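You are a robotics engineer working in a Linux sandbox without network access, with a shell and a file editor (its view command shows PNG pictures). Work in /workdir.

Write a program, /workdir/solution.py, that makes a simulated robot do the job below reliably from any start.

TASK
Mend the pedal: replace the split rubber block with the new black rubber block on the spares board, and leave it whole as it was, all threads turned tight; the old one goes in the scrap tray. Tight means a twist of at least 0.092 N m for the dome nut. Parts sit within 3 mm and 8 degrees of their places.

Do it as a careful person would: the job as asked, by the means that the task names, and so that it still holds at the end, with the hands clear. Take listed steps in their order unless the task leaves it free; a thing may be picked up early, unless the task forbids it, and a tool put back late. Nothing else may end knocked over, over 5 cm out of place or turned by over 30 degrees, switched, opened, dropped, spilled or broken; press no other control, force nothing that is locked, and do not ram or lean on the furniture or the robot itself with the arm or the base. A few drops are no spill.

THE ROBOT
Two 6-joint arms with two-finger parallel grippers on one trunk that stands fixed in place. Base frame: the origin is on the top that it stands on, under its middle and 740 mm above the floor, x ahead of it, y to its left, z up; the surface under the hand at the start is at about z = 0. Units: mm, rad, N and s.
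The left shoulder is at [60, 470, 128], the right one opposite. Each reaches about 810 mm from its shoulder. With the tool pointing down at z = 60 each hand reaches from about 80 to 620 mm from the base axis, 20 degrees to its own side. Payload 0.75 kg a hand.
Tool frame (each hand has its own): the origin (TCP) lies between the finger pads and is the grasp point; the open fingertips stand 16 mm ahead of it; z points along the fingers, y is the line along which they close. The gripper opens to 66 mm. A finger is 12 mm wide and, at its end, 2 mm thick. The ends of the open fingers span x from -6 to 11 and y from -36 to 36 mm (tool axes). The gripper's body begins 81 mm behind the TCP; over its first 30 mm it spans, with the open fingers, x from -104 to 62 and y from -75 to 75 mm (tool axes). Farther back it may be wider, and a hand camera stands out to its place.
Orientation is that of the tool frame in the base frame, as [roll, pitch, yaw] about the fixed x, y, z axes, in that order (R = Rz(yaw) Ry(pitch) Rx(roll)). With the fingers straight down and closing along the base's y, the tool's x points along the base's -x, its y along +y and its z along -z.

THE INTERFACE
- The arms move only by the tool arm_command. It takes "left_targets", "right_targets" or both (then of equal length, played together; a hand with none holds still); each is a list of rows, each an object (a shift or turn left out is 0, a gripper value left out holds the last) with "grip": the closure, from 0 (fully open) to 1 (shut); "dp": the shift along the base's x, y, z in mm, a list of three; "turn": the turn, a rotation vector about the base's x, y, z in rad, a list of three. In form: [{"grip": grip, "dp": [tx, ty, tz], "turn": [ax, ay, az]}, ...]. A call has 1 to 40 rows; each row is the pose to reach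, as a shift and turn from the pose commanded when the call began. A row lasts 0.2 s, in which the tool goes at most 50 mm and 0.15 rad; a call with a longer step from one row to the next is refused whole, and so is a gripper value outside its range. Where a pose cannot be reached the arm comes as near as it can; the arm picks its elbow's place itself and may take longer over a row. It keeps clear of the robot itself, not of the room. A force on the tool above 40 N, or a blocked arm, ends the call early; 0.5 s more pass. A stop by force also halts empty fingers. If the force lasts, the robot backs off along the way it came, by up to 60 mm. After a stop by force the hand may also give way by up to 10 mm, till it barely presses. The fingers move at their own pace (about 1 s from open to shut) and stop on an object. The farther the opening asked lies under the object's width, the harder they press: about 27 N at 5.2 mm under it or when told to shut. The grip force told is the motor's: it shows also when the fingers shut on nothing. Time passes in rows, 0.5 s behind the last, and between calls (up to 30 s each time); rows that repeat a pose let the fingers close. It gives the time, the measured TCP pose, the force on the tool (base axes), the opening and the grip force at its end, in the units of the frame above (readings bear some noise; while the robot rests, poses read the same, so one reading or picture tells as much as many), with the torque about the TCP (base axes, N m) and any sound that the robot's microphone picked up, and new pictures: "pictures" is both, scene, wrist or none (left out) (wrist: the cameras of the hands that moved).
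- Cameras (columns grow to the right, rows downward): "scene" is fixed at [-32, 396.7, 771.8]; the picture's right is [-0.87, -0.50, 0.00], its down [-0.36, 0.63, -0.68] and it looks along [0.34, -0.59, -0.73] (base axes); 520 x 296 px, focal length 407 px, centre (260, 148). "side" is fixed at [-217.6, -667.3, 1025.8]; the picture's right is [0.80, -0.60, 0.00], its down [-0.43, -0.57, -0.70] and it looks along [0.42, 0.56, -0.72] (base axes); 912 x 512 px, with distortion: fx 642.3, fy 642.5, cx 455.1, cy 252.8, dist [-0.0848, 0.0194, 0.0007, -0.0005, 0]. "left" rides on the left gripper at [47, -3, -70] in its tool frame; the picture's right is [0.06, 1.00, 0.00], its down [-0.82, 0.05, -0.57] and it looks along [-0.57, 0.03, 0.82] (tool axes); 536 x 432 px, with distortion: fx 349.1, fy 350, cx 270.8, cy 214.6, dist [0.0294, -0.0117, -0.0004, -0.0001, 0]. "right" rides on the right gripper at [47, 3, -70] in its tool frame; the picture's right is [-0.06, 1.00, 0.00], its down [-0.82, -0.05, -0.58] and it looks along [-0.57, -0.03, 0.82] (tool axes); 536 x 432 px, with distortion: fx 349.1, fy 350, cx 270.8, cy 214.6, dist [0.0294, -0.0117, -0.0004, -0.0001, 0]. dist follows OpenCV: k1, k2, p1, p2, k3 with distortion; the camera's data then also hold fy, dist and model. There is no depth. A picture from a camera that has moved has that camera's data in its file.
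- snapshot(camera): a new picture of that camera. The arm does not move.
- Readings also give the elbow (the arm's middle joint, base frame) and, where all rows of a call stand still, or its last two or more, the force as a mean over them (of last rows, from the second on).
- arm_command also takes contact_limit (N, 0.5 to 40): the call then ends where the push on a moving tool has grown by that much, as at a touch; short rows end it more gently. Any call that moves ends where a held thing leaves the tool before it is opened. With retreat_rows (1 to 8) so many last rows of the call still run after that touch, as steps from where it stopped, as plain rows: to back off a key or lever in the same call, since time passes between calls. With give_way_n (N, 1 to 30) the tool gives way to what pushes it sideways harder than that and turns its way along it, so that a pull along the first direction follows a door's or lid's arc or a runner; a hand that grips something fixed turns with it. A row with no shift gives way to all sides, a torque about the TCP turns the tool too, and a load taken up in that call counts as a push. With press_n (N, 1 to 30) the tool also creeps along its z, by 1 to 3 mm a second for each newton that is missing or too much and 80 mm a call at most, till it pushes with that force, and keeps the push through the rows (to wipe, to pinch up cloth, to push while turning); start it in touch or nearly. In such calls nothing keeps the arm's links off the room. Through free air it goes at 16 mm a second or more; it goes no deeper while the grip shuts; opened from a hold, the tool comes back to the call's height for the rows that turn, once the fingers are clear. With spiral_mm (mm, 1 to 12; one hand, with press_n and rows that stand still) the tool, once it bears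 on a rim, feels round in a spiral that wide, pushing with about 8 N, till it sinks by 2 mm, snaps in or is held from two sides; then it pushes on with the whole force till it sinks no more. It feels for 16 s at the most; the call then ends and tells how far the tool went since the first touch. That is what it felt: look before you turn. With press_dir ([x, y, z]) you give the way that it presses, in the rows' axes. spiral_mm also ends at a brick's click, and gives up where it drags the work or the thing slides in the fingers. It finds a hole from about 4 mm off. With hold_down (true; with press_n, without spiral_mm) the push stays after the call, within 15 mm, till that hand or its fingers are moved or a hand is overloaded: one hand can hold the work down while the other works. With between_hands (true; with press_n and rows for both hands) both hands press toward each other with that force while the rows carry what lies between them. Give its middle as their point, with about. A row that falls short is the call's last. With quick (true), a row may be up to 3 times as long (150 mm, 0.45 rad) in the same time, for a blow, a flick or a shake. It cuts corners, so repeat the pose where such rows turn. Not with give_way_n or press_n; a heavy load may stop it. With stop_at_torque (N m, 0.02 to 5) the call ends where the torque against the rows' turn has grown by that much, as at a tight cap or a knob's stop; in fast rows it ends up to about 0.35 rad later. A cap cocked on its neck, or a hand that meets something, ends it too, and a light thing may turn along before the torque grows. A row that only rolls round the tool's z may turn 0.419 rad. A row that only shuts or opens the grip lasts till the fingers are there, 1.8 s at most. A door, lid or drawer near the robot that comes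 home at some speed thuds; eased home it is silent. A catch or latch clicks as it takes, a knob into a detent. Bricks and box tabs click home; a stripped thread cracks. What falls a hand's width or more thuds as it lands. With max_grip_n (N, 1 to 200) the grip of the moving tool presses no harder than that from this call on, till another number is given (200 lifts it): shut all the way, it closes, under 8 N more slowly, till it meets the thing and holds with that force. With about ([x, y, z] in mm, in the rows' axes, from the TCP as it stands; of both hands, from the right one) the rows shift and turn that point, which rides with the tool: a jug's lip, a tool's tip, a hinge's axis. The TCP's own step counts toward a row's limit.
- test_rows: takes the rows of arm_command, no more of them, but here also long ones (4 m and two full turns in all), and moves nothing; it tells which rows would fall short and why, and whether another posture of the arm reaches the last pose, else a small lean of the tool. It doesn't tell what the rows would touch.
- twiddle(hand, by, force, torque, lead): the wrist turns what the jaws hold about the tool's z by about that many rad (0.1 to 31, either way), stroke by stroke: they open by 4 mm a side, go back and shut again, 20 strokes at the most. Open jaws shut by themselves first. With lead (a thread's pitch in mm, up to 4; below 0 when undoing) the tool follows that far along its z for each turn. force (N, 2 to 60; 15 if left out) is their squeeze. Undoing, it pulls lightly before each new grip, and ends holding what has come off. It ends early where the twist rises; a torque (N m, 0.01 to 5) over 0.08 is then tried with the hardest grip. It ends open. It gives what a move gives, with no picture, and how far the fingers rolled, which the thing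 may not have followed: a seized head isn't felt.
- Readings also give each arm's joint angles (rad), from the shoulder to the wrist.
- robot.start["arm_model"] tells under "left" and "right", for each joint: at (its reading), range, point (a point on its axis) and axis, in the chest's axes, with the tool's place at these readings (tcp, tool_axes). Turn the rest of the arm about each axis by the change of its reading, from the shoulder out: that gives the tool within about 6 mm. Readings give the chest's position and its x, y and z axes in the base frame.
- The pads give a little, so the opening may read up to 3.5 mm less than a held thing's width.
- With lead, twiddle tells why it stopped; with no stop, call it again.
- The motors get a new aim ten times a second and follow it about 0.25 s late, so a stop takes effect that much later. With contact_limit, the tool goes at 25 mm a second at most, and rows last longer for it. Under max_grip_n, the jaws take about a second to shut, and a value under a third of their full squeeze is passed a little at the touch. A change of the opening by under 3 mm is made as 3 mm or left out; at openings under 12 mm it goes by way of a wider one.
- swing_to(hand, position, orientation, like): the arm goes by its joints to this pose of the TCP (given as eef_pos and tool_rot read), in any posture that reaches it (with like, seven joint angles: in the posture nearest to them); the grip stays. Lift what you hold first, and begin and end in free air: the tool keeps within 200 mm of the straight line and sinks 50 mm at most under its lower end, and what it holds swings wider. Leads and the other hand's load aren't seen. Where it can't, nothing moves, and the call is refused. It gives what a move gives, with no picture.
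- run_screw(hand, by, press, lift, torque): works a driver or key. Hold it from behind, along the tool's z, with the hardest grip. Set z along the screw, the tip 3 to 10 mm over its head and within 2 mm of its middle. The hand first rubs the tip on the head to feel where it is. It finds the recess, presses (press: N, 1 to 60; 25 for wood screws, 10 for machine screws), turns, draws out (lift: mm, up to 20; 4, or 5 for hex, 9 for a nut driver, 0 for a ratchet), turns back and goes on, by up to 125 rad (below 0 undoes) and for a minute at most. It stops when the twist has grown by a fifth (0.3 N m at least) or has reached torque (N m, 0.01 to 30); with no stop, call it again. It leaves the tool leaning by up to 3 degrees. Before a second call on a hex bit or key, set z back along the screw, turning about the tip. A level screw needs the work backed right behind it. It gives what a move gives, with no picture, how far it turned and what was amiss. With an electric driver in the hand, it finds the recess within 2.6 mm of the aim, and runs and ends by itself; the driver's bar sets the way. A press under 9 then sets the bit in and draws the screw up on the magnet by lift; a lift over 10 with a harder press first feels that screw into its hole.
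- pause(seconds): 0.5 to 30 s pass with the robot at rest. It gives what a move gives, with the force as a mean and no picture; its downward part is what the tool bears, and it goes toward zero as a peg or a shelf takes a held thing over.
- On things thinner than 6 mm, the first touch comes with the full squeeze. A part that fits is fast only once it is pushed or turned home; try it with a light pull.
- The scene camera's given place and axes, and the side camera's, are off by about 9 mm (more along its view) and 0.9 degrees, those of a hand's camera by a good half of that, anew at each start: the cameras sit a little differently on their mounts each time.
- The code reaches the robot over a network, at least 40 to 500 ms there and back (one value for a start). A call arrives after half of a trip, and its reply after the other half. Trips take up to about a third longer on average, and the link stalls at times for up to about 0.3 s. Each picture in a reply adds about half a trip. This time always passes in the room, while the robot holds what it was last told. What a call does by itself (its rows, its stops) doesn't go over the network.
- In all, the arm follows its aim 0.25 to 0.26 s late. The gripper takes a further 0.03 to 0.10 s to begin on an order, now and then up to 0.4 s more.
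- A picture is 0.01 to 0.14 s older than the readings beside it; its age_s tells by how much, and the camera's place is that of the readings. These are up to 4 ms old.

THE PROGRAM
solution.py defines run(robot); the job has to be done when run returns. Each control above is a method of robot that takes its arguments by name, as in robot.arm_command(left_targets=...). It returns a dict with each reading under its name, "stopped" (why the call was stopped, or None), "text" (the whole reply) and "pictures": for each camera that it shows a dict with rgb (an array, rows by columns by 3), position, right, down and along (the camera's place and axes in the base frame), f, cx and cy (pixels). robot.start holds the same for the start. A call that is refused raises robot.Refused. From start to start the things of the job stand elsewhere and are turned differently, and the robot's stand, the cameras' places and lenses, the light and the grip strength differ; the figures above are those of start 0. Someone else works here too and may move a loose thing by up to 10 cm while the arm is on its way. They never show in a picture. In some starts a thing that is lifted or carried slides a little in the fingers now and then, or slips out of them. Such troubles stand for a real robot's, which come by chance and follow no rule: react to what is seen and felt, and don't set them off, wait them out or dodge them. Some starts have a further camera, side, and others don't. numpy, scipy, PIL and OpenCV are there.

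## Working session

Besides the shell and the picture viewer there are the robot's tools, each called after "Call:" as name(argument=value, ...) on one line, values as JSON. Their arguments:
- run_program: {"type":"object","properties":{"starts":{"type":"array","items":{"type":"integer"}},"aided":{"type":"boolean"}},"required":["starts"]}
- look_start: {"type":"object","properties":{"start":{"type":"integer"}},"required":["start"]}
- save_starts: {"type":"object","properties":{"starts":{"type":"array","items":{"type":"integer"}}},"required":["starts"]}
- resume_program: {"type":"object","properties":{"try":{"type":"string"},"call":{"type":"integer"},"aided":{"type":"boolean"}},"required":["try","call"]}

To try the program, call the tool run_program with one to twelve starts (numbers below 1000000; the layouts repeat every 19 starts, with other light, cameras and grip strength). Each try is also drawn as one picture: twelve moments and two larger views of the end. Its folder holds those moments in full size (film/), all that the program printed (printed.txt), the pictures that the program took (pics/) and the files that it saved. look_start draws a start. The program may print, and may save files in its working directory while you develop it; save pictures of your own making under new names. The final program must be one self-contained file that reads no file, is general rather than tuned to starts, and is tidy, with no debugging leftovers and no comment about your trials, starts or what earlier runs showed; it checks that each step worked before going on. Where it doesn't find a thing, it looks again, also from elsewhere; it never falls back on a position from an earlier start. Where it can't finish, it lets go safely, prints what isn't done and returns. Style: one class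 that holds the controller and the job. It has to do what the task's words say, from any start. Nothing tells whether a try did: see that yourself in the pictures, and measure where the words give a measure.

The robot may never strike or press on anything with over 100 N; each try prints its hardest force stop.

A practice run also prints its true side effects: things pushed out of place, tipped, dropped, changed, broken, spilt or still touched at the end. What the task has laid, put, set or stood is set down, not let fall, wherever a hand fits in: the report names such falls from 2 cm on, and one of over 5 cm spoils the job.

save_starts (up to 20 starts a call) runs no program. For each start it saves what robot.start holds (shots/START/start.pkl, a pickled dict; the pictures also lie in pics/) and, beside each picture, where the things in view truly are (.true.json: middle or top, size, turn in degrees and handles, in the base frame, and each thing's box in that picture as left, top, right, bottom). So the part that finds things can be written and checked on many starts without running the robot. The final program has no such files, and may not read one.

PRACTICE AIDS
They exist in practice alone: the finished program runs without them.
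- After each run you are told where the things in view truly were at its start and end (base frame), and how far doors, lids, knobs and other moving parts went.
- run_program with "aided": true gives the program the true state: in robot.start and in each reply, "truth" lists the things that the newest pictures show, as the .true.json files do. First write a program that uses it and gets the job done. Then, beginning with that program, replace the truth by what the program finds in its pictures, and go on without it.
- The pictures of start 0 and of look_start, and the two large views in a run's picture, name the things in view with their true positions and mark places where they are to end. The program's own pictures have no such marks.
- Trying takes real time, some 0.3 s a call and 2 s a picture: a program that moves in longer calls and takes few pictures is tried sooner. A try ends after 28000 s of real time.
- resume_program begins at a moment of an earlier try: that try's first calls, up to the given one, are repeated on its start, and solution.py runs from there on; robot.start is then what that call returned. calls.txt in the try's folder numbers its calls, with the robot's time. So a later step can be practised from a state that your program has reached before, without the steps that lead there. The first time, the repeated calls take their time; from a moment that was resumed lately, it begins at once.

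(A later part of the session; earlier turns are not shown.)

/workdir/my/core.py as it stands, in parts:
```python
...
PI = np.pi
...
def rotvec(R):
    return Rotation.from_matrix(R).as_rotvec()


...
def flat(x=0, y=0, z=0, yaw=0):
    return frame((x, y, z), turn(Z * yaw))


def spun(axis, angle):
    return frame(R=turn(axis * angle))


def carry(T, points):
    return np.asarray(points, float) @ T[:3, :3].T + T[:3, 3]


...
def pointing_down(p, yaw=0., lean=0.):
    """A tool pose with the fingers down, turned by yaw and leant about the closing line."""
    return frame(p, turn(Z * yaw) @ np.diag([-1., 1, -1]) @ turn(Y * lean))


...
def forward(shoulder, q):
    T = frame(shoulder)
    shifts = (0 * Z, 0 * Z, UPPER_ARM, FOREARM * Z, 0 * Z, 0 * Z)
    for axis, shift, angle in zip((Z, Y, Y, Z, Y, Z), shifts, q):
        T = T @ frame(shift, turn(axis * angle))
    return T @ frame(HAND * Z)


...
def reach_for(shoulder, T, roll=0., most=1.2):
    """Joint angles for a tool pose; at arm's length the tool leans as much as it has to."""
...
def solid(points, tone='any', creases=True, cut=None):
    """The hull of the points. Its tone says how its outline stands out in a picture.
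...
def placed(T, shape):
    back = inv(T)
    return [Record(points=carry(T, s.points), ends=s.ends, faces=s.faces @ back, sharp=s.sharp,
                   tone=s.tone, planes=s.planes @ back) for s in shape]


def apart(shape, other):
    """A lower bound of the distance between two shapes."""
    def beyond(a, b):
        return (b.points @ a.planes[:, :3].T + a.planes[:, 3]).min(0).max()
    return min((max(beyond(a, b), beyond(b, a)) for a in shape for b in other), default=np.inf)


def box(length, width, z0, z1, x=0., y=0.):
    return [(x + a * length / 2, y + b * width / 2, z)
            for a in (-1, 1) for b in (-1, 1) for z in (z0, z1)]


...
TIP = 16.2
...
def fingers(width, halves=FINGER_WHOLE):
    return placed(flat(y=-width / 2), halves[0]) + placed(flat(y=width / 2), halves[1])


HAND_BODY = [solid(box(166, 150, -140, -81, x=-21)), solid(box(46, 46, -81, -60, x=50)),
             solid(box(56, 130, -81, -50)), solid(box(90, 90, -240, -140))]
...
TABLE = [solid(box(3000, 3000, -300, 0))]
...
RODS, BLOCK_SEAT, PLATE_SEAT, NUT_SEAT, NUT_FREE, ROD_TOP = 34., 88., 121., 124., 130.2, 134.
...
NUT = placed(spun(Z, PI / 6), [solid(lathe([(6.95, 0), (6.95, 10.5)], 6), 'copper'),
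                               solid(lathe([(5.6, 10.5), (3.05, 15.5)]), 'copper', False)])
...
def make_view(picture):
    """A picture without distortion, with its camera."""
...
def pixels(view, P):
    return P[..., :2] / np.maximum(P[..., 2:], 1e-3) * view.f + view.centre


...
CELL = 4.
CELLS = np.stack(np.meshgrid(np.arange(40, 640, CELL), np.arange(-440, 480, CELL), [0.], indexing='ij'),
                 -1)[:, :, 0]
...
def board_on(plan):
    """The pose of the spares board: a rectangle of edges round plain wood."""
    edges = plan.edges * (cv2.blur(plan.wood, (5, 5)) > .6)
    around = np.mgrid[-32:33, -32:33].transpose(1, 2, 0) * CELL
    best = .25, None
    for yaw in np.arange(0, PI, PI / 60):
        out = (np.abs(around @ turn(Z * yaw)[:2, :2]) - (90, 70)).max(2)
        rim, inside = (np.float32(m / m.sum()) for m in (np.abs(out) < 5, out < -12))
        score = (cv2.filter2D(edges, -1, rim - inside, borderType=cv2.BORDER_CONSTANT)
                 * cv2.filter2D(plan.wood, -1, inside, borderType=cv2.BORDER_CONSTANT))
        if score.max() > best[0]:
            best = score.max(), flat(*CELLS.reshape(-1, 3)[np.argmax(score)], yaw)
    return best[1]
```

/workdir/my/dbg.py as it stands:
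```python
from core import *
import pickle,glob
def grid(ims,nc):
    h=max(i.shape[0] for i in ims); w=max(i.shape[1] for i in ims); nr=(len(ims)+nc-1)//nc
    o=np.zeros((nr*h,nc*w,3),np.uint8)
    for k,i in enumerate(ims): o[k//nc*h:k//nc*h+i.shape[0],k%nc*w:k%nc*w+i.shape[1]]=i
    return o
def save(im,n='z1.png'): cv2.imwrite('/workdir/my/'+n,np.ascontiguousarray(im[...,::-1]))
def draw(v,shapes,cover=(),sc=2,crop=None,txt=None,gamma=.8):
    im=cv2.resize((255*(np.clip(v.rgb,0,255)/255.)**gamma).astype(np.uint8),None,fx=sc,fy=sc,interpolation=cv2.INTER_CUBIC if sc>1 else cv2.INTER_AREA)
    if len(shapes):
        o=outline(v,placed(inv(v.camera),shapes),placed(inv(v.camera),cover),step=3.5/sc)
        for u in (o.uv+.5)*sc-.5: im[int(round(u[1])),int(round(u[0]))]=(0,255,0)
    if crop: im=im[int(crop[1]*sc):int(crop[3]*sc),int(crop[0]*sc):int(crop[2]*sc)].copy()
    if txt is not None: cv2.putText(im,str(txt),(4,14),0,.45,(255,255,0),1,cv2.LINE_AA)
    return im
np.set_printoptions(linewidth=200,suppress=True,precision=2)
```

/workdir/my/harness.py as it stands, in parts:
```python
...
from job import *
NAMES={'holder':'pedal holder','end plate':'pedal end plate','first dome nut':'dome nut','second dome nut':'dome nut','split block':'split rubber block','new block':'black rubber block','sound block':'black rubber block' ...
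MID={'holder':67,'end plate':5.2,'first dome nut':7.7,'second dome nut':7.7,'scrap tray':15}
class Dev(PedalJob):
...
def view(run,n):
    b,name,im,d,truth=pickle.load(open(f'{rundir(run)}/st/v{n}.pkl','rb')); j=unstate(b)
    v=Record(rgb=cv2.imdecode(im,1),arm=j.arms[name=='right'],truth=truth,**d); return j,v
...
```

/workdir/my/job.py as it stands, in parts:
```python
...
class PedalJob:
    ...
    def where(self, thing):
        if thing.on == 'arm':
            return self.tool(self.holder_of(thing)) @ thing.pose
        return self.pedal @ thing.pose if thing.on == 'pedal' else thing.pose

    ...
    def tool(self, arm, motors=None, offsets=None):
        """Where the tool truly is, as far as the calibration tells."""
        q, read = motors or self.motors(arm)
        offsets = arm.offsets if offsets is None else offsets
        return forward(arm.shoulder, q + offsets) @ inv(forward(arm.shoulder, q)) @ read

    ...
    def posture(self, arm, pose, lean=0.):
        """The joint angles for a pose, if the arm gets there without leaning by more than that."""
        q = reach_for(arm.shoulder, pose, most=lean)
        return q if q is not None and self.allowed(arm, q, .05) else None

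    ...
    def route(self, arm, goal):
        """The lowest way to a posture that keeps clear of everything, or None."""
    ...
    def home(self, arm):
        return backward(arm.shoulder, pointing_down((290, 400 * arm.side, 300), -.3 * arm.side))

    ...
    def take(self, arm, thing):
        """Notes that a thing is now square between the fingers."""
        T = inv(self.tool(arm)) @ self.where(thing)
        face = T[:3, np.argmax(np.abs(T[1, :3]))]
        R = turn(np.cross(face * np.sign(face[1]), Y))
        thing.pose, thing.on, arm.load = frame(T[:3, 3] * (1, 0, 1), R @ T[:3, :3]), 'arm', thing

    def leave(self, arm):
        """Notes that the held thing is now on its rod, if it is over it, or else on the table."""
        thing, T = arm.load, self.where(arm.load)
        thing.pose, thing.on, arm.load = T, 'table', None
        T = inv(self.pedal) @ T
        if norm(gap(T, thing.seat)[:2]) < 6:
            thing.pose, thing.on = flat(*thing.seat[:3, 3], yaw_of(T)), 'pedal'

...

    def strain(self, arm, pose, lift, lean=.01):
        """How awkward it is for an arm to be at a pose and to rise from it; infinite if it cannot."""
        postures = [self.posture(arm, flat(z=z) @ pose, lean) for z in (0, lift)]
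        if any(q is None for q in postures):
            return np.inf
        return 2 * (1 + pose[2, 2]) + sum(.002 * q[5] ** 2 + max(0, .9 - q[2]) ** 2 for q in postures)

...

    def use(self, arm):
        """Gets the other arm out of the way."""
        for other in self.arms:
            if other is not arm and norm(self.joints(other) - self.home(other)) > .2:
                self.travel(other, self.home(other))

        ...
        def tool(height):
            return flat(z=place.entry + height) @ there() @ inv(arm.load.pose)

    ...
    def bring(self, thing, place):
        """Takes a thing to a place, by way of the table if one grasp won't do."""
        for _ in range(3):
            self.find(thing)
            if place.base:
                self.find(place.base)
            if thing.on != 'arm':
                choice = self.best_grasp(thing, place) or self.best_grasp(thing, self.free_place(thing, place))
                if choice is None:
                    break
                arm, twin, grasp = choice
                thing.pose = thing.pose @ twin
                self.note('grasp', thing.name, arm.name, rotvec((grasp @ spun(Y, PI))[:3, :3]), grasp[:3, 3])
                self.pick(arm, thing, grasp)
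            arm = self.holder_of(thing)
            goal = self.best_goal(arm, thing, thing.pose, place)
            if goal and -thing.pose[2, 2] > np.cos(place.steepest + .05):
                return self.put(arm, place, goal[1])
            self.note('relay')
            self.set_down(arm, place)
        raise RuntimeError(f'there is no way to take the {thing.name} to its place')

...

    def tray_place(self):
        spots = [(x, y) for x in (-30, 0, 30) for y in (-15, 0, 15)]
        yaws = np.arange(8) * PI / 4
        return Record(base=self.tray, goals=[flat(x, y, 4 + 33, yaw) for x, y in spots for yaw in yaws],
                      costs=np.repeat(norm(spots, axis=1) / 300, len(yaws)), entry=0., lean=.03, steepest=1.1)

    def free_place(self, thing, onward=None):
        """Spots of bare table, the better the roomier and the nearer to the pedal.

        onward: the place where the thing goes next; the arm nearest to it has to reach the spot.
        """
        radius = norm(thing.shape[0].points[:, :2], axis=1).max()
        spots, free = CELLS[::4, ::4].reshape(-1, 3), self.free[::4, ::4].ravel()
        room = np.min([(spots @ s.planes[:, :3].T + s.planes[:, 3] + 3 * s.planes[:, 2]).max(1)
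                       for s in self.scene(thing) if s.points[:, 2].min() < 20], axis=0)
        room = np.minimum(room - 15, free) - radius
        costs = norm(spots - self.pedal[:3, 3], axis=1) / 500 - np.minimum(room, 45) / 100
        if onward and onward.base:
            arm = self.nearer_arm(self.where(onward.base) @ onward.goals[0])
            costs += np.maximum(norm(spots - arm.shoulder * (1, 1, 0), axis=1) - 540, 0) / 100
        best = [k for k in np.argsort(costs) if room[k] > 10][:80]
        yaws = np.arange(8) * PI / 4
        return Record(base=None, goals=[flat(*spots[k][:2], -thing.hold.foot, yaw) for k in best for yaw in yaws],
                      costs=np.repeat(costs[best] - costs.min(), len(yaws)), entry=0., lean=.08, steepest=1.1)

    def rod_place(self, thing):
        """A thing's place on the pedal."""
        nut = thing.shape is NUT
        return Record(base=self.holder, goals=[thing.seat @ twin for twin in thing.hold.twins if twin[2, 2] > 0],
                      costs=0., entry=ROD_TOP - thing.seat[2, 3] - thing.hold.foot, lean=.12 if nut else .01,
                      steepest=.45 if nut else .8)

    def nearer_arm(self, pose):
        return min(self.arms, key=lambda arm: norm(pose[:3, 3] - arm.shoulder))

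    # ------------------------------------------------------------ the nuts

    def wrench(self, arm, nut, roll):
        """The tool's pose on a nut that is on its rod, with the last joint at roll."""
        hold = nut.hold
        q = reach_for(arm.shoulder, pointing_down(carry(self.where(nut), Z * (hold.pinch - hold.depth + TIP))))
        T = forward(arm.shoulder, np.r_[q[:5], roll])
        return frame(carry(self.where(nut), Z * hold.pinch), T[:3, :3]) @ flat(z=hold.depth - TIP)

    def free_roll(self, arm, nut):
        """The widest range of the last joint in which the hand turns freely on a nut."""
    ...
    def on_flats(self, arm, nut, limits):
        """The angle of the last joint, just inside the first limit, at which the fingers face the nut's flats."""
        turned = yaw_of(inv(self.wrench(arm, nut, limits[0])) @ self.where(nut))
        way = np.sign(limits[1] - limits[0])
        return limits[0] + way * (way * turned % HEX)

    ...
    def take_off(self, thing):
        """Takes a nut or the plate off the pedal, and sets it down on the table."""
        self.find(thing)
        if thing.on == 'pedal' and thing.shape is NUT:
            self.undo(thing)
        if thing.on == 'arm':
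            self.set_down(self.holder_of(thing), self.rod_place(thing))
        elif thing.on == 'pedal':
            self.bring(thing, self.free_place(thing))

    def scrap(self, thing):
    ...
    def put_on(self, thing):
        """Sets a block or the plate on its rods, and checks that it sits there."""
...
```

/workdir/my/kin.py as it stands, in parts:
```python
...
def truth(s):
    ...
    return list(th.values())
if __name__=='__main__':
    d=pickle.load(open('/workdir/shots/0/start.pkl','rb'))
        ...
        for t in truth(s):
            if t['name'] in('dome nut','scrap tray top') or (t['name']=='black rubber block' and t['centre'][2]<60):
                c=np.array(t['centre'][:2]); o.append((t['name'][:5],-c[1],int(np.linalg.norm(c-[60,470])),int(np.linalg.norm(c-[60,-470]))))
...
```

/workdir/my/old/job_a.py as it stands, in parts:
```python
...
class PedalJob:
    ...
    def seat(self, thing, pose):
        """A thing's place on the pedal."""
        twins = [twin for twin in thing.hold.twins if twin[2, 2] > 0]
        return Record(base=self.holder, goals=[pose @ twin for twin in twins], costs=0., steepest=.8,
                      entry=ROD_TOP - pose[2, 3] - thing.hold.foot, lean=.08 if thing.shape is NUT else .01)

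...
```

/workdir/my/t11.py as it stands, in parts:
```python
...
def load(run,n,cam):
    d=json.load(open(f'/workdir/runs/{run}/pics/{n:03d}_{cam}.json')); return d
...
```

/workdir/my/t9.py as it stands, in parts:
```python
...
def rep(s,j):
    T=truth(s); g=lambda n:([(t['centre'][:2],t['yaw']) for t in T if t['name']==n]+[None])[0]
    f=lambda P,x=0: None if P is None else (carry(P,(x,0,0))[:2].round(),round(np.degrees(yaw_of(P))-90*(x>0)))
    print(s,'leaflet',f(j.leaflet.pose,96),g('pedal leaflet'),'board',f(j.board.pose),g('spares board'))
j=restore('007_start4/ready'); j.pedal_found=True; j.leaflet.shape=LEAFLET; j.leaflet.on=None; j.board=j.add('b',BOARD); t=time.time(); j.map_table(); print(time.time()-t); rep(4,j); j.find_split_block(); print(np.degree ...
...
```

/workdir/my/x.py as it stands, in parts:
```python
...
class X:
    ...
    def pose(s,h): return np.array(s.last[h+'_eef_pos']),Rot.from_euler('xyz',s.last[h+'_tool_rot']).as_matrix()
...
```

```bash
cd /workdir/my; cat > plan.py <<'EOF'
from harness import *
import kin,sys
class Sim(Dev):
    def motors(s,arm): q=getattr(arm,'q',None); q=s.home(arm) if q is None else q; return q,forward(arm.shoulder,q)
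    def width(s,arm): return arm.load.hold.across-1 if arm.load else 40
    def note(s,*a): pass
    def find(s,t): pass
    def pick(s,arm,thing,grasp):
        T=s.where(thing)@grasp
        q=reach_for(arm.shoulder,T@flat(z=-50)); arm.q=None
        if q is None or s.route(arm,q) is None: s.out.append('NOROUTE')
        arm.q=reach_for(arm.shoulder,T); s.take(arm,thing)
        s.out.append(f"{thing.name[:3]}:{arm.name[0]}{rotvec((grasp @ spun(Y, PI))[:3, :3])[1]:.1f}"+('s' if norm(grasp[:3,3]-Z*thing.hold.pinch)>TIP-thing.hold.depth+.1 else ''))
    def put(s,arm,place,goal):
        G=s.where(place.base)@goal if place.base else goal
        T=G@inv(arm.load.pose); arm.q=reach_for(arm.shoulder,flat(z=30)@s.tool(arm))
        q=reach_for(arm.shoulder,flat(z=place.entry+22)@T)
        if q is None or s.route(arm,q) is None: s.out.append('NOROUTE2')
        arm.q=reach_for(arm.shoulder,T); s.leave(arm); arm.q=None
        if not place.base: s.out.append(f'({G[0,3]:.0f},{G[1,3]:.0f})')
    def undo(s,nut):
        arm=s.nearer_arm(s.where(nut)); lim=s.free_roll(arm,nut); r=s.on_flats(arm,nut,lim); T=s.wrench(arm,nut,r)
        arm.q=reach_for(arm.shoulder,T,r); s.take(arm,nut); s.out.append(f'undo:{arm.name[0]} {lim[1]-lim[0]:.1f} {np.arccos(-T[2,2]):.2f}')
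def make(st):
    d=pickle.load(open(f'/workdir/shots/{st}/start.pkl','rb'))
    j=Sim(Record(start=d)); th=kin.truth(st); j.out=[]
    g=lambda n:[t for t in th if t['name']==n]
    P=lambda t,z=0:flat(*t['centre'][:2],z,np.radians(t['yaw']))
    j.pedal=P(g('pedal holder')[0]); j.pedal_found=True
    if carry(inv(j.pedal),g('split rubber block')[0]['centre'])[0]<0: j.pedal=j.pedal@spun(Z,PI)
    tr=g('scrap tray') or g('scrap tray top'); j.tray.pose=P(tr[0]); j.tray.on='table'
    b=[t for t in g('black rubber block') if t['centre'][2]<60][0]; j.new.pose=P(b,b['centre'][2])@spun(Y,np.radians(b['tilt'])); j.new.on='table'
    if g('spares board'): j.board.pose=P(g('spares board')[0]); j.board.on='table'
    l=g('pedal leaflet')[0]; j.leaflet.pose=flat(*l['centre'][:2],0,np.radians(l['yaw']+90))@flat(-96.5); j.leaflet.on='table'
    m=(CELLS[...,0]>60)&(CELLS[...,0]<480)&(np.abs(CELLS[...,1])<360)&(norm(CELLS-j.pedal[:3,3],axis=2)>80)
    j.free=cv2.distanceTransform(m.view(np.uint8),cv2.DIST_L2,5)*CELL
    return j
if __name__=='__main__':
  for st in map(int,sys.argv[1:]):
    j=make(st); t=time.time()
    try:
        for x in j.nuts+[j.plate]: j.take_off(x)
        j.scrap(j.old); j.put_on(j.new); j.put_on(j.plate)
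        for n in j.nuts[::-1]: j.bring(n,j.rod_place(n))
    except RuntimeError as e: j.out.append('ERR '+str(e))
    print(st,f'{time.time()-t:.0f}s',' '.join(j.out),flush=True)
EOF
(python plan.py 0 1 2 3 4 5 6 7 8 9 > /tmp/p1.txt 2>&1 &  python plan.py 10 11 12 13 14 15 16 17 18 > /tmp/p2.txt 2>&1; wait); cat /tmp/p1.txt /tmp/p2.txt
```

```text
0 4s undo:r 5.7 0.00 (200,8) undo:l 5.7 0.00 (136,-56) end:r0.2 (136,-168) spl:r-0.2 new:l-0.6 (232,-56) new:r-0.2 end:r0.2 sec:l-0.0 fir:r-0.0
1 4s undo:r 5.7 0.00 (312,8) undo:l 5.0 0.00 (136,152) end:r-0.0 (120,-152) spl:r-0.0 new:l-0.0 end:r-0.0 sec:l-0.0 fir:l-0.0
2 2s undo:r 5.7 0.00 (216,-40) undo:r 5.7 0.00 (392,-200) end:r-0.0 (136,-104) spl:r-0.0 new:r-0.4 end:r-0.0 sec:r0.2 fir:r-0.0
3 2s undo:r 5.7 0.00 (200,-8) undo:l 5.7 0.00 (392,136) end:l-0.0 (136,-88) spl:r-0.2 new:r-0.2 end:l-0.0 sec:l0.4 fir:r-0.0
4 5s undo:l 5.7 0.00 (120,88) undo:l 5.7 0.00 (136,-24) end:r-0.0 (136,-136) spl:r-0.0 new:l-0.4 end:r-0.0 ERR there is no way to take the second dome nut to its place
5 3s undo:l 5.7 0.00 (232,104) undo:l 5.7 0.00 (152,72) end:l-0.0 (136,-88) spl:l-0.2 new:l-0.2 end:l-0.0 sec:l-0.0 fir:l-0.0
6 2s undo:r 5.7 0.00 (344,-8) undo:l 5.7 0.00 (376,72) end:r-0.0 (120,-216) spl:r-0.0 new:l-0.0 end:r-0.0 sec:l-0.0 fir:r-0.0
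7 6s undo:l 5.7 0.00 (280,168) undo:l 5.7 0.00 (136,-40) end:r0.2 (152,-232) spl:l-0.2 new:l-0.0 end:r0.4 sec:l-0.0 fir:l-0.0
8 2s undo:r 5.7 0.00 (216,-8) undo:l 5.7 0.00 (232,56) end:l-0.0 (136,-72) spl:r-0.2 new:l-0.2 end:l-0.0 sec:l-0.0 fir:r-0.0
9 8s undo:l 5.7 0.00 (136,104) undo:l 5.7 0.00 (136,24) end:r-0.2s (376,-264) spl:r-0.2 new:l-0.0 end:r-0.2s ERR there is no way to take the second dome nut to its place
10 6s undo:l 5.7 0.00 (296,56) undo:l 5.7 0.00 (264,104) end:r-0.0 (328,-280) spl:r-0.0 new:l-0.9 (88,168) new:l-0.0 end:r-0.0 sec:l-0.0 fir:l-0.0
11 5s undo:l 3.3 0.00 (248,40) undo:l 3.0 0.00 (104,216) end:r0.2 (360,-264) spl:r-0.0 ERR there is no way to take the new block to its place
12 2s undo:r 5.7 0.00 (184,56) undo:l 5.7 0.00 (136,-56) end:l-0.0 (120,136) spl:r-0.2 new:r-0.2 end:l-0.0 sec:l-0.0 fir:r-0.0
13 4s undo:r 5.7 0.00 (184,24) undo:l 5.7 0.00 (168,-56) end:l-0.0 (120,104) spl:r-0.2 new:l-0.2 end:l-0.0 sec:l-0.0 fir:r-0.0
/workdir/my/plan.py:23: RuntimeWarning: invalid value encountered in arccos
  arm.q=reach_for(arm.shoulder,T,r); s.take(arm,nut); s.out.append(f'undo:{arm.name[0]} {lim[1]-lim[0]:.1f} {np.arccos(-T[2,2]):.2f}')
14 4s undo:r 5.7 0.00 (152,56) undo:l 5.7 nan (136,-40) end:l-0.0 (120,152) spl:r-0.0 new:l-0.2 end:l-0.0 sec:l-0.0 fir:r-0.0
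15 12s undo:r 5.7 0.00 (152,-88) undo:r 5.7 0.00 (184,24) end:r0.2 (168,152) spl:r-0.0 new:l-0.0 (120,-24) new:r-0.0 end:l0.4 sec:r-0.0 fir:r-0.0
16 14s undo:l 3.0 0.00 (264,88) undo:l 5.7 0.00 (312,152) end:r-0.2s (216,-264) spl:l-0.0 new:l0.4 end:r-0.0 (200,-232) end:r-0.0 (200,-232) end:r-0.0 (200,-232) ERR there is no way to take the end plate to its place
17 2s undo:r 5.7 0.00 (216,8) undo:l 5.7 0.00 (152,72) end:r0.2 (136,-72) spl:r-0.2 new:l-0.4 end:r0.2 sec:l-0.0 fir:r-0.0
18 3s undo:l 5.7 0.02 (232,40) undo:l 5.7 0.00 (152,8) end:l-0.0 (136,104) spl:r-0.2 new:l-0.2 end:l-0.0 sec:l-0.0 fir:l0.2
```

```bash
cd /workdir/my; cat > t13.py <<'EOF'
from harness import *
ims=[]
for st,cam,name in ((0,'side','left'),(0,'side','right'),(0,'scene','right'),(0,'scene','left'),(1,'side','right'),(4,'side','right')):
    d=pickle.load(open(f'/workdir/shots/{st}/start.pkl','rb'))
    if cam not in d['pictures']: continue
    v=make_view(d['pictures'][cam]); j=Dev(Record(start=d)); a=j.arms[name=='right']; T=j.tool(a)
    sh=placed(T,HAND_BODY+fingers(66)); c=pixels(v,carry(inv(v.camera),carry(T,(0,0,-90)))).astype(int)
    w=110 if cam=='side' else 100
    ims.append(draw(v,sh,(),2.2,(max(0,c[0]-w),max(0,c[1]-w),c[0]+w,c[1]+w),f'{st} {cam} {name}',.6))
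save(grid(ims,3))
EOF
python t13.py
```

```text
(no output)
```

View /workdir/my/z1.png

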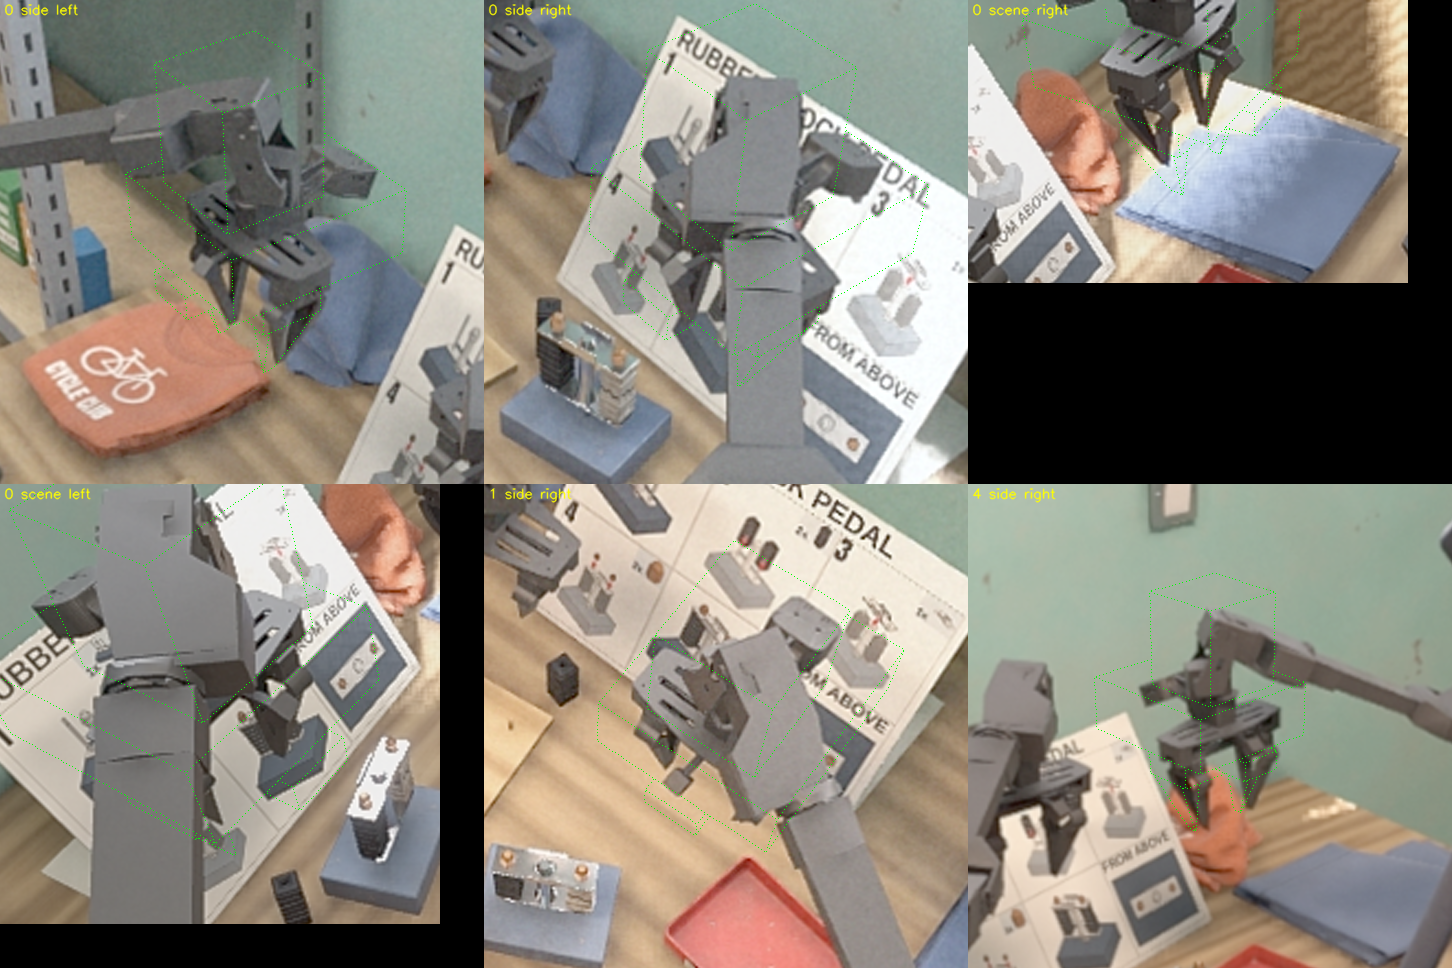

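```bash
cd /workdir/my; cat > ed.py <<'EOF'
class F:
    def __init__(s,n): s.n=n; s.s=open(n).read()
    def rep(s,a,b):
        assert s.s.count(a)==1,(s.s.count(a),a)
        s.s=s.s.replace(a,b)
    def between(s,a,b,new):
        assert s.s.count(a)==1,(s.s.count(a),a)
        i=s.s.index(a); k=s.s.index(b,i); s.s=s.s[:i]+new+s.s[k:]
    def save(s): open(s.n,'w').write(s.s)
EOF
python - <<'EOF'
from ed import F
c=F('core.py')
c.rep("HAND_BODY = [solid(box(166, 150, -140, -81, x=-21)), solid(box(46, 46, -81, -60, x=50)),",
      "HAND_BODY = [solid(box(166, 64, -150, -81, x=-21) + box(68, 150, -115, -81)), solid(box(46, 46, -81, -60, x=50)),")
c.save()
j=F('job.py')
j.between("    def strain(self","    def use(self",'''    def strain(self, arm, thing, pose, lift, on_rod):
        """How awkward it is for an arm to hold a thing at a pose and to rise from it; infinite if it cannot."""
        give = .12 if thing.shape is NUT else .01 if on_rod else .05
        postures = [self.posture(arm, flat(z=z) @ pose, give) for z in (0, lift)]
        if any(q is None for q in postures):
            return np.inf
        return 5 * (1 + pose[2, 2]) + sum(.002 * q[5] ** 2 + max(0, .9 - q[2]) ** 2 for q in postures)

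    def clear(self, pose, thing, margin=9.):
        """Whether the open hand has room round a thing at that pose."""
        scene = self.scene(thing) + TABLE
        return (apart(placed(pose, HAND_BODY), scene) > margin
                and apart(placed(pose, fingers(thing.hold.opening)), scene) > 1.5)

    def best_goal(self, arm, thing, held, place):
        """The strain and the pose of the easiest of a place's goals for a thing held like that; or None."""
        base = self.where(place.base) if place.base else flat()
        tools = base @ np.array(place.goals) @ inv(held)
        least = place.costs + 5 * (1 + tools[:, 2, 2])
        best = np.inf, None
        for k in np.argsort(least):
            if least[k] < best[0] - .02 and -tools[k, 2, 2] > np.cos(place.steepest + .1):
                strain = place.costs[k] + self.strain(arm, thing, tools[k], place.entry + 12, place.entry > 0)
                if strain < best[0] and self.clear(tools[k], thing, 9 if place.base else 18):
                    best = strain, place.goals[k]
        return None if best[1] is None else best

    def lift_for(self, thing):
        return ROD_TOP + 12 - thing.pose[2, 3] - thing.hold.foot if thing.on == 'pedal' else 25

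    def best_grasp(self, thing, place):
        """The arm, the twin of the thing and the tool's pose on it that best take it to a place; or None."""
        hold, there, choices = thing.hold, self.where(thing), []
        leans = (0, .2, .4, .6, .75) if abs(there[2, 2]) > .7 else (.87, .95, 1.05, 1.3, PI / 2, 1.85)
        for arm, lean, sign, depth in itertools.product(self.arms, leans, (1, -1), (hold.depth, hold.depth / 3)):
            grasp = pointing_down(Z * hold.pinch, 0, lean * sign) @ flat(z=depth - TIP)
            for twin in hold.twins if lean or sign > 0 else ():
                tool = there @ twin @ grasp
                if tool[2, 2] < -.7 and abs(tool[2, 1]) < .3:
                    strain = self.strain(arm, thing, tool, self.lift_for(thing), thing.on == 'pedal')
                    choices.append((strain + 1 - depth / hold.depth, arm, twin, grasp))
        best, goals = (np.inf, None), {}
        for strain, arm, twin, grasp in sorted(choices, key=lambda choice: choice[0]):
            if strain < best[0] - .05 and self.clear(there @ twin @ grasp, thing):
                key = arm.name, grasp.tobytes()
                goals[key] = goal = goals[key] if key in goals else self.best_goal(arm, thing, inv(grasp), place)
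                if goal and strain + goal[0] < best[0]:
                    best = strain + goal[0], (arm, twin, grasp)
        return best[1]

''')
j.rep("            if goal and -thing.pose[2, 2] > np.cos(place.steepest + .05):","            if goal:")
j.rep("        for _ in range(3):\n            self.find(thing)\n            if place.base:","        for _ in range(4):\n            self.find(thing)\n            if place.base:")
j.between("    def tray_place(self","    def nearer_arm(",'''    def tray_place(self):
        """A place has goals, relative to its base, with their costs. A rod ends `entry` above the goal."""
        spots = [(x, y) for x in (-30, 0, 30) for y in (-15, 0, 15)]
        yaws = np.arange(8) * PI / 4
        return Record(base=self.tray, goals=[flat(x, y, 4 + 33, yaw) for x, y in spots for yaw in yaws],
                      costs=np.repeat(norm(spots, axis=1) / 300, len(yaws)), entry=0., steepest=1.)

    def free_place(self, thing, onward=None):
        """Spots of bare table, the better the roomier and the nearer to the pedal.

        onward: the place where the thing goes next; the arm nearest to it has to reach the spot.
        """
        def distance(solids):
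            return np.min([(spots @ s.planes[:, :3].T + s.planes[:, 3]).max(1) for s in solids], axis=0)

        spots, free = CELLS[::5, ::5].reshape(-1, 3) + Z / 2, self.free[::5, ::5].ravel()
        radius = norm(thing.shape[0].points[:, :2], axis=1).max()
        room = np.minimum(distance(self.scene(thing)) - 15, free) - radius
        spots = spots + Z * 115
        costs = (norm((spots - self.pedal[:3, 3])[:, :2], axis=1) / 500 - np.minimum(room, 45) / 100
                 - np.minimum(distance(self.scene(thing)), 115) / 150)
        spans = {arm.name: norm((spots - arm.shoulder)[:, :2], axis=1) for arm in self.arms}
        if onward and onward.base:
            arm = self.nearer_arm(self.where(onward.base) @ onward.goals[0])
            costs += np.maximum(spans[arm.name] - 530, 0) / 60
        best = {k for span in spans.values() for k in [k for k in np.argsort(costs)
                                                       if room[k] > 8 and span[k] < 560][:25]}
        ways = [(flat(z=-thing.hold.foot), 0)]
        if abs(self.where(thing)[2, 2]) < .7:
            ways += [(thing.rests[-1] @ spun(Z, roll), 5) for roll in (0, PI)]
        options = [(flat(*spots[k, :2], 0, yaw) @ way, costs[k] - costs.min() + extra)
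                   for k in sorted(best) for way, extra in ways for yaw in np.arange(8) * PI / 4]
        if not options:
            raise RuntimeError(f'there is no room for the {thing.name}')
        goals, costs = zip(*options)
        return Record(base=None, goals=goals, costs=np.array(costs), entry=0., steepest=1.)

    def rod_place(self, thing):
        goals = [thing.seat @ twin for twin in thing.hold.twins if twin[2, 2] > 0]
        return Record(base=self.holder, goals=goals, costs=np.zeros(len(goals)),
                      entry=ROD_TOP - thing.seat[2, 3] - thing.hold.foot, steepest=.4 if thing.shape is NUT else .7)

''')
j.rep("self.bring(thing, self.free_place(thing))","self.bring(thing, self.free_place(thing, self.rod_place(thing)))")
j.save()
EOF
sed -i 's/np.arccos(-T\[2,2\])/np.arccos(min(1,-T[2,2]))/' plan.py
(python plan.py 0 1 2 3 4 5 6 7 8 9 > /tmp/p1.txt 2>&1 &  python plan.py 10 11 12 13 14 15 16 17 18 > /tmp/p2.txt 2>&1; wait); cat /tmp/p1.txt /tmp/p2.txt | sed 's/ 5.7 0.00//g; s/-0.0//g'
```

```text
0 2s undo:r (160,0) undo:l (120,100) end:l (400,300) spl:r-0.2 new:l-0.2 end:l sec:l fir:r
1 2s undo:r (120,-120) undo:l (340,40) end:l (120,180) spl:r new:l end:l sec:l fir:r
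2 2s undo:r (200,0) undo:r (120,-100) end:r (380,-300) spl:r new:r-0.4 end:r sec:r fir:r
3 2s undo:r (180,-40) undo:l (380,180) end:l (380,300) spl:r new:r end:l sec:l fir:r
4 2s undo:l (120,100) undo:l (120,200) end:l (380,300) spl:r new:l end:l sec:l fir:l
5 2s undo:l (140,100) undo:l (140,180) end:l0.2 (120,-60) spl:l-0.2 new:l end:l0.2 sec:l fir:l
6 2s undo:r (360,-40) undo:l (380,60) end:l (120,260) spl:r new:l end:l sec:l fir:r
7 5s undo:l (140,-40) undo:l (120,280) end:r0.4 (400,-80) spl:l new:l end:l-0.4s sec:l fir:l
8 1s undo:r (180,40) undo:l (120,100) end:l (120,200) spl:r-0.2 new:l-0.2 end:l sec:l fir:r
9 6s undo:l (120,100) undo:l (100,180) end:r-0.2s (120,-240) spl:r-0.2 new:l end:r-0.2s sec:l fir:l
10 6s undo:l (320,80) undo:l (280,20) end:r (120,-260) spl:r new:l-0.9 (100,220) new:l end:r sec:l fir:l
11 7s undo:l 3.8 0.00 (100,240) undo:l (260,40) end:r0.2 (120,-260) spl:r new:l0.9s (120,320) new:l end:r0.2 sec:l fir:l
12 2s undo:r (120,-100) undo:l (160,80) end:l (120,180) spl:r-0.2 new:r-0.2 end:l sec:l fir:r
13 2s undo:r (160,40) undo:l (420,200) end:l (120,140) spl:r new:l-0.2 end:l sec:l fir:r
14 2s undo:r (140,40) undo:l (120,140) end:l (140,240) spl:r new:l-0.2 end:l sec:l fir:l
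15 2s undo:r (120,-100) undo:r (160,20) end:r (120,-220) spl:r new:r-0.2 end:r sec:r fir:r
16 4s undo:l 3.4 0.00 (300,120) undo:l (320,20) ERR there is no way to take the end plate to its place
17 2s undo:r (200,20) undo:l (140,80) end:l (120,180) spl:r-0.2 new:l-0.4 end:l sec:l fir:r
18 2s undo:l 5.7 0.02 (200,40) undo:l (140,100) end:l (120,200) spl:r-0.2 new:l-0.2 end:l sec:l fir:r
```

```bash
cd /workdir/my; python - <<'EOF'
from ed import F
j=F('job.py')
j.between("        def distance(solids):","    def rod_place(",'''        def distance(points):
            return np.min([(points @ s.planes[:, :3].T + s.planes[:, 3]).max(-1) for s in self.scene(thing)], axis=0)

        ways = [flat(z=-thing.hold.foot)]
        if abs(self.where(thing)[2, 2]) < .7:
            ways += [thing.rests[-1] @ spun(Z, roll) for roll in (0, PI)]
        goals = np.array([flat(*spot) for spot in CELLS[::5, ::5][self.free[::5, ::5] > 20]]).reshape(-1, 1, 4, 4)
        goals = (goals @ [spun(Z, k * PI / 4) @ way for way in ways for k in range(8)]).reshape(-1, 4, 4)
        spots, corners = goals[:, :3, 3] * (1, 1, 0), thing.shape[0].points[::2]
        corners = np.vstack([corners, corners / 2, 0 * Z])
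        under = (corners @ goals[:, :3, :3].transpose(0, 2, 1) + spots[:, None]) * (1, 1, 0) + Z / 2
        cells = np.clip(((under - CELLS[0, 0]) / CELL).round().astype(int), 0, np.array(CELLS.shape) - 1)
        room = np.minimum(distance(under) - 12, self.free[cells[..., 0], cells[..., 1]]).min(1)
        costs = (norm(spots - self.pedal[:3, 3], axis=1) / 500 - np.minimum(room, 45) / 100
                 - np.minimum(distance(spots + Z * 115), 115) / 150 + 5 * (goals[:, 2, 2] < .5))
        spans = {arm.name: norm((spots - arm.shoulder)[:, :2], axis=1) for arm in self.arms}
        if onward and onward.base:
            arm = self.nearer_arm(self.where(onward.base) @ onward.goals[0])
            costs += np.maximum(spans[arm.name] - 530, 0) / 60
        order = np.argsort(costs)
        best = sorted({k for span in spans.values() for lying in (False, True) for k in
                       order[((room > 12) & (span < 560) & ((goals[:, 2, 2] < .5) == lying))[order]][:160]})
        if not best:
            raise RuntimeError(f'there is no room for the {thing.name}')
        return Record(base=None, goals=goals[best], costs=costs[best] - costs.min(), entry=0., steepest=1.)

''')
j.save()
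EOF
(python plan.py 0 1 2 3 4 5 6 7 8 9 > /tmp/p1.txt 2>&1 &  python plan.py 10 11 12 13 14 15 16 17 18 > /tmp/p2.txt 2>&1; wait); cat /tmp/p1.txt /tmp/p2.txt | sed 's/ 5.7 0.00//g; s/-0.0//g'
```

```text
0 2s undo:r (160,0) undo:l (120,100) end:l (220,-20) spl:r-0.2 new:l-0.2 end:l sec:l fir:r
1 2s undo:r (120,-120) undo:l (340,40) end:l (120,180) spl:r new:l end:l sec:l fir:r
2 3s undo:r (200,0) undo:r (200,-80) end:r (120,-120) spl:r new:r-0.4 end:r sec:r fir:r
3 2s undo:r (200,-20) undo:l (380,200) end:l (140,-60) spl:r new:r end:l sec:l fir:r
4 2s undo:l (120,100) undo:l (120,200) end:l (140,-60) spl:r new:l end:l sec:l fir:l
5 2s undo:l (140,100) undo:l (140,180) end:l (380,240) spl:l-0.2 new:l end:l sec:l fir:l
6 2s undo:r (340,-20) undo:l (120,180) end:l (380,100) spl:r new:l end:l sec:l fir:r
7 4s undo:l (120,280) undo:l (140,-40) end:l (380,-20) spl:l new:l end:l sec:l fir:l
8 2s undo:r (180,40) undo:l (220,-20) end:l (120,140) spl:r-0.2 new:l-0.2 end:l sec:l fir:r
9 7s undo:l (120,100) undo:l (100,180) end:l0.2 (100,-80) spl:r-0.2 new:l end:r-0.2 sec:l fir:l
10 4s undo:l (320,80) undo:l (280,20) end:r0.2 (340,-20) spl:r new:l-0.9 (100,220) new:l end:l sec:l fir:l
11 3s undo:l 3.8 0.00 (100,240) undo:l (260,40) end:l (300,40) spl:r new:l0.9s (120,320) new:l end:l sec:l fir:l
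12 2s undo:r (120,-100) undo:l (160,80) end:l (120,200) spl:r-0.2 new:r-0.2 end:l sec:l fir:r
13 2s undo:r (160,40) undo:l (400,200) end:l (160,-20) spl:r new:l-0.2 end:l sec:l fir:r
14 2s undo:r (140,40) undo:l (140,120) end:l (140,240) spl:r new:l-0.2 end:l sec:l fir:l
15 2s undo:r (120,-100) undo:r (160,20) end:r (120,-220) spl:r new:r-0.2 end:r sec:r fir:r
16 5s undo:l 3.4 0.00 (280,80) undo:l (300,160) end:l (100,280) spl:l new:l0.2 end:l sec:l fir:l
17 2s undo:r (200,20) undo:l (140,80) end:l (120,200) spl:r-0.2 new:l-0.4 end:l sec:l fir:r
18 2s undo:l 5.7 0.02 (200,60) undo:l (240,0) end:l (120,140) spl:r-0.2 new:l-0.2 end:l sec:l fir:r
```

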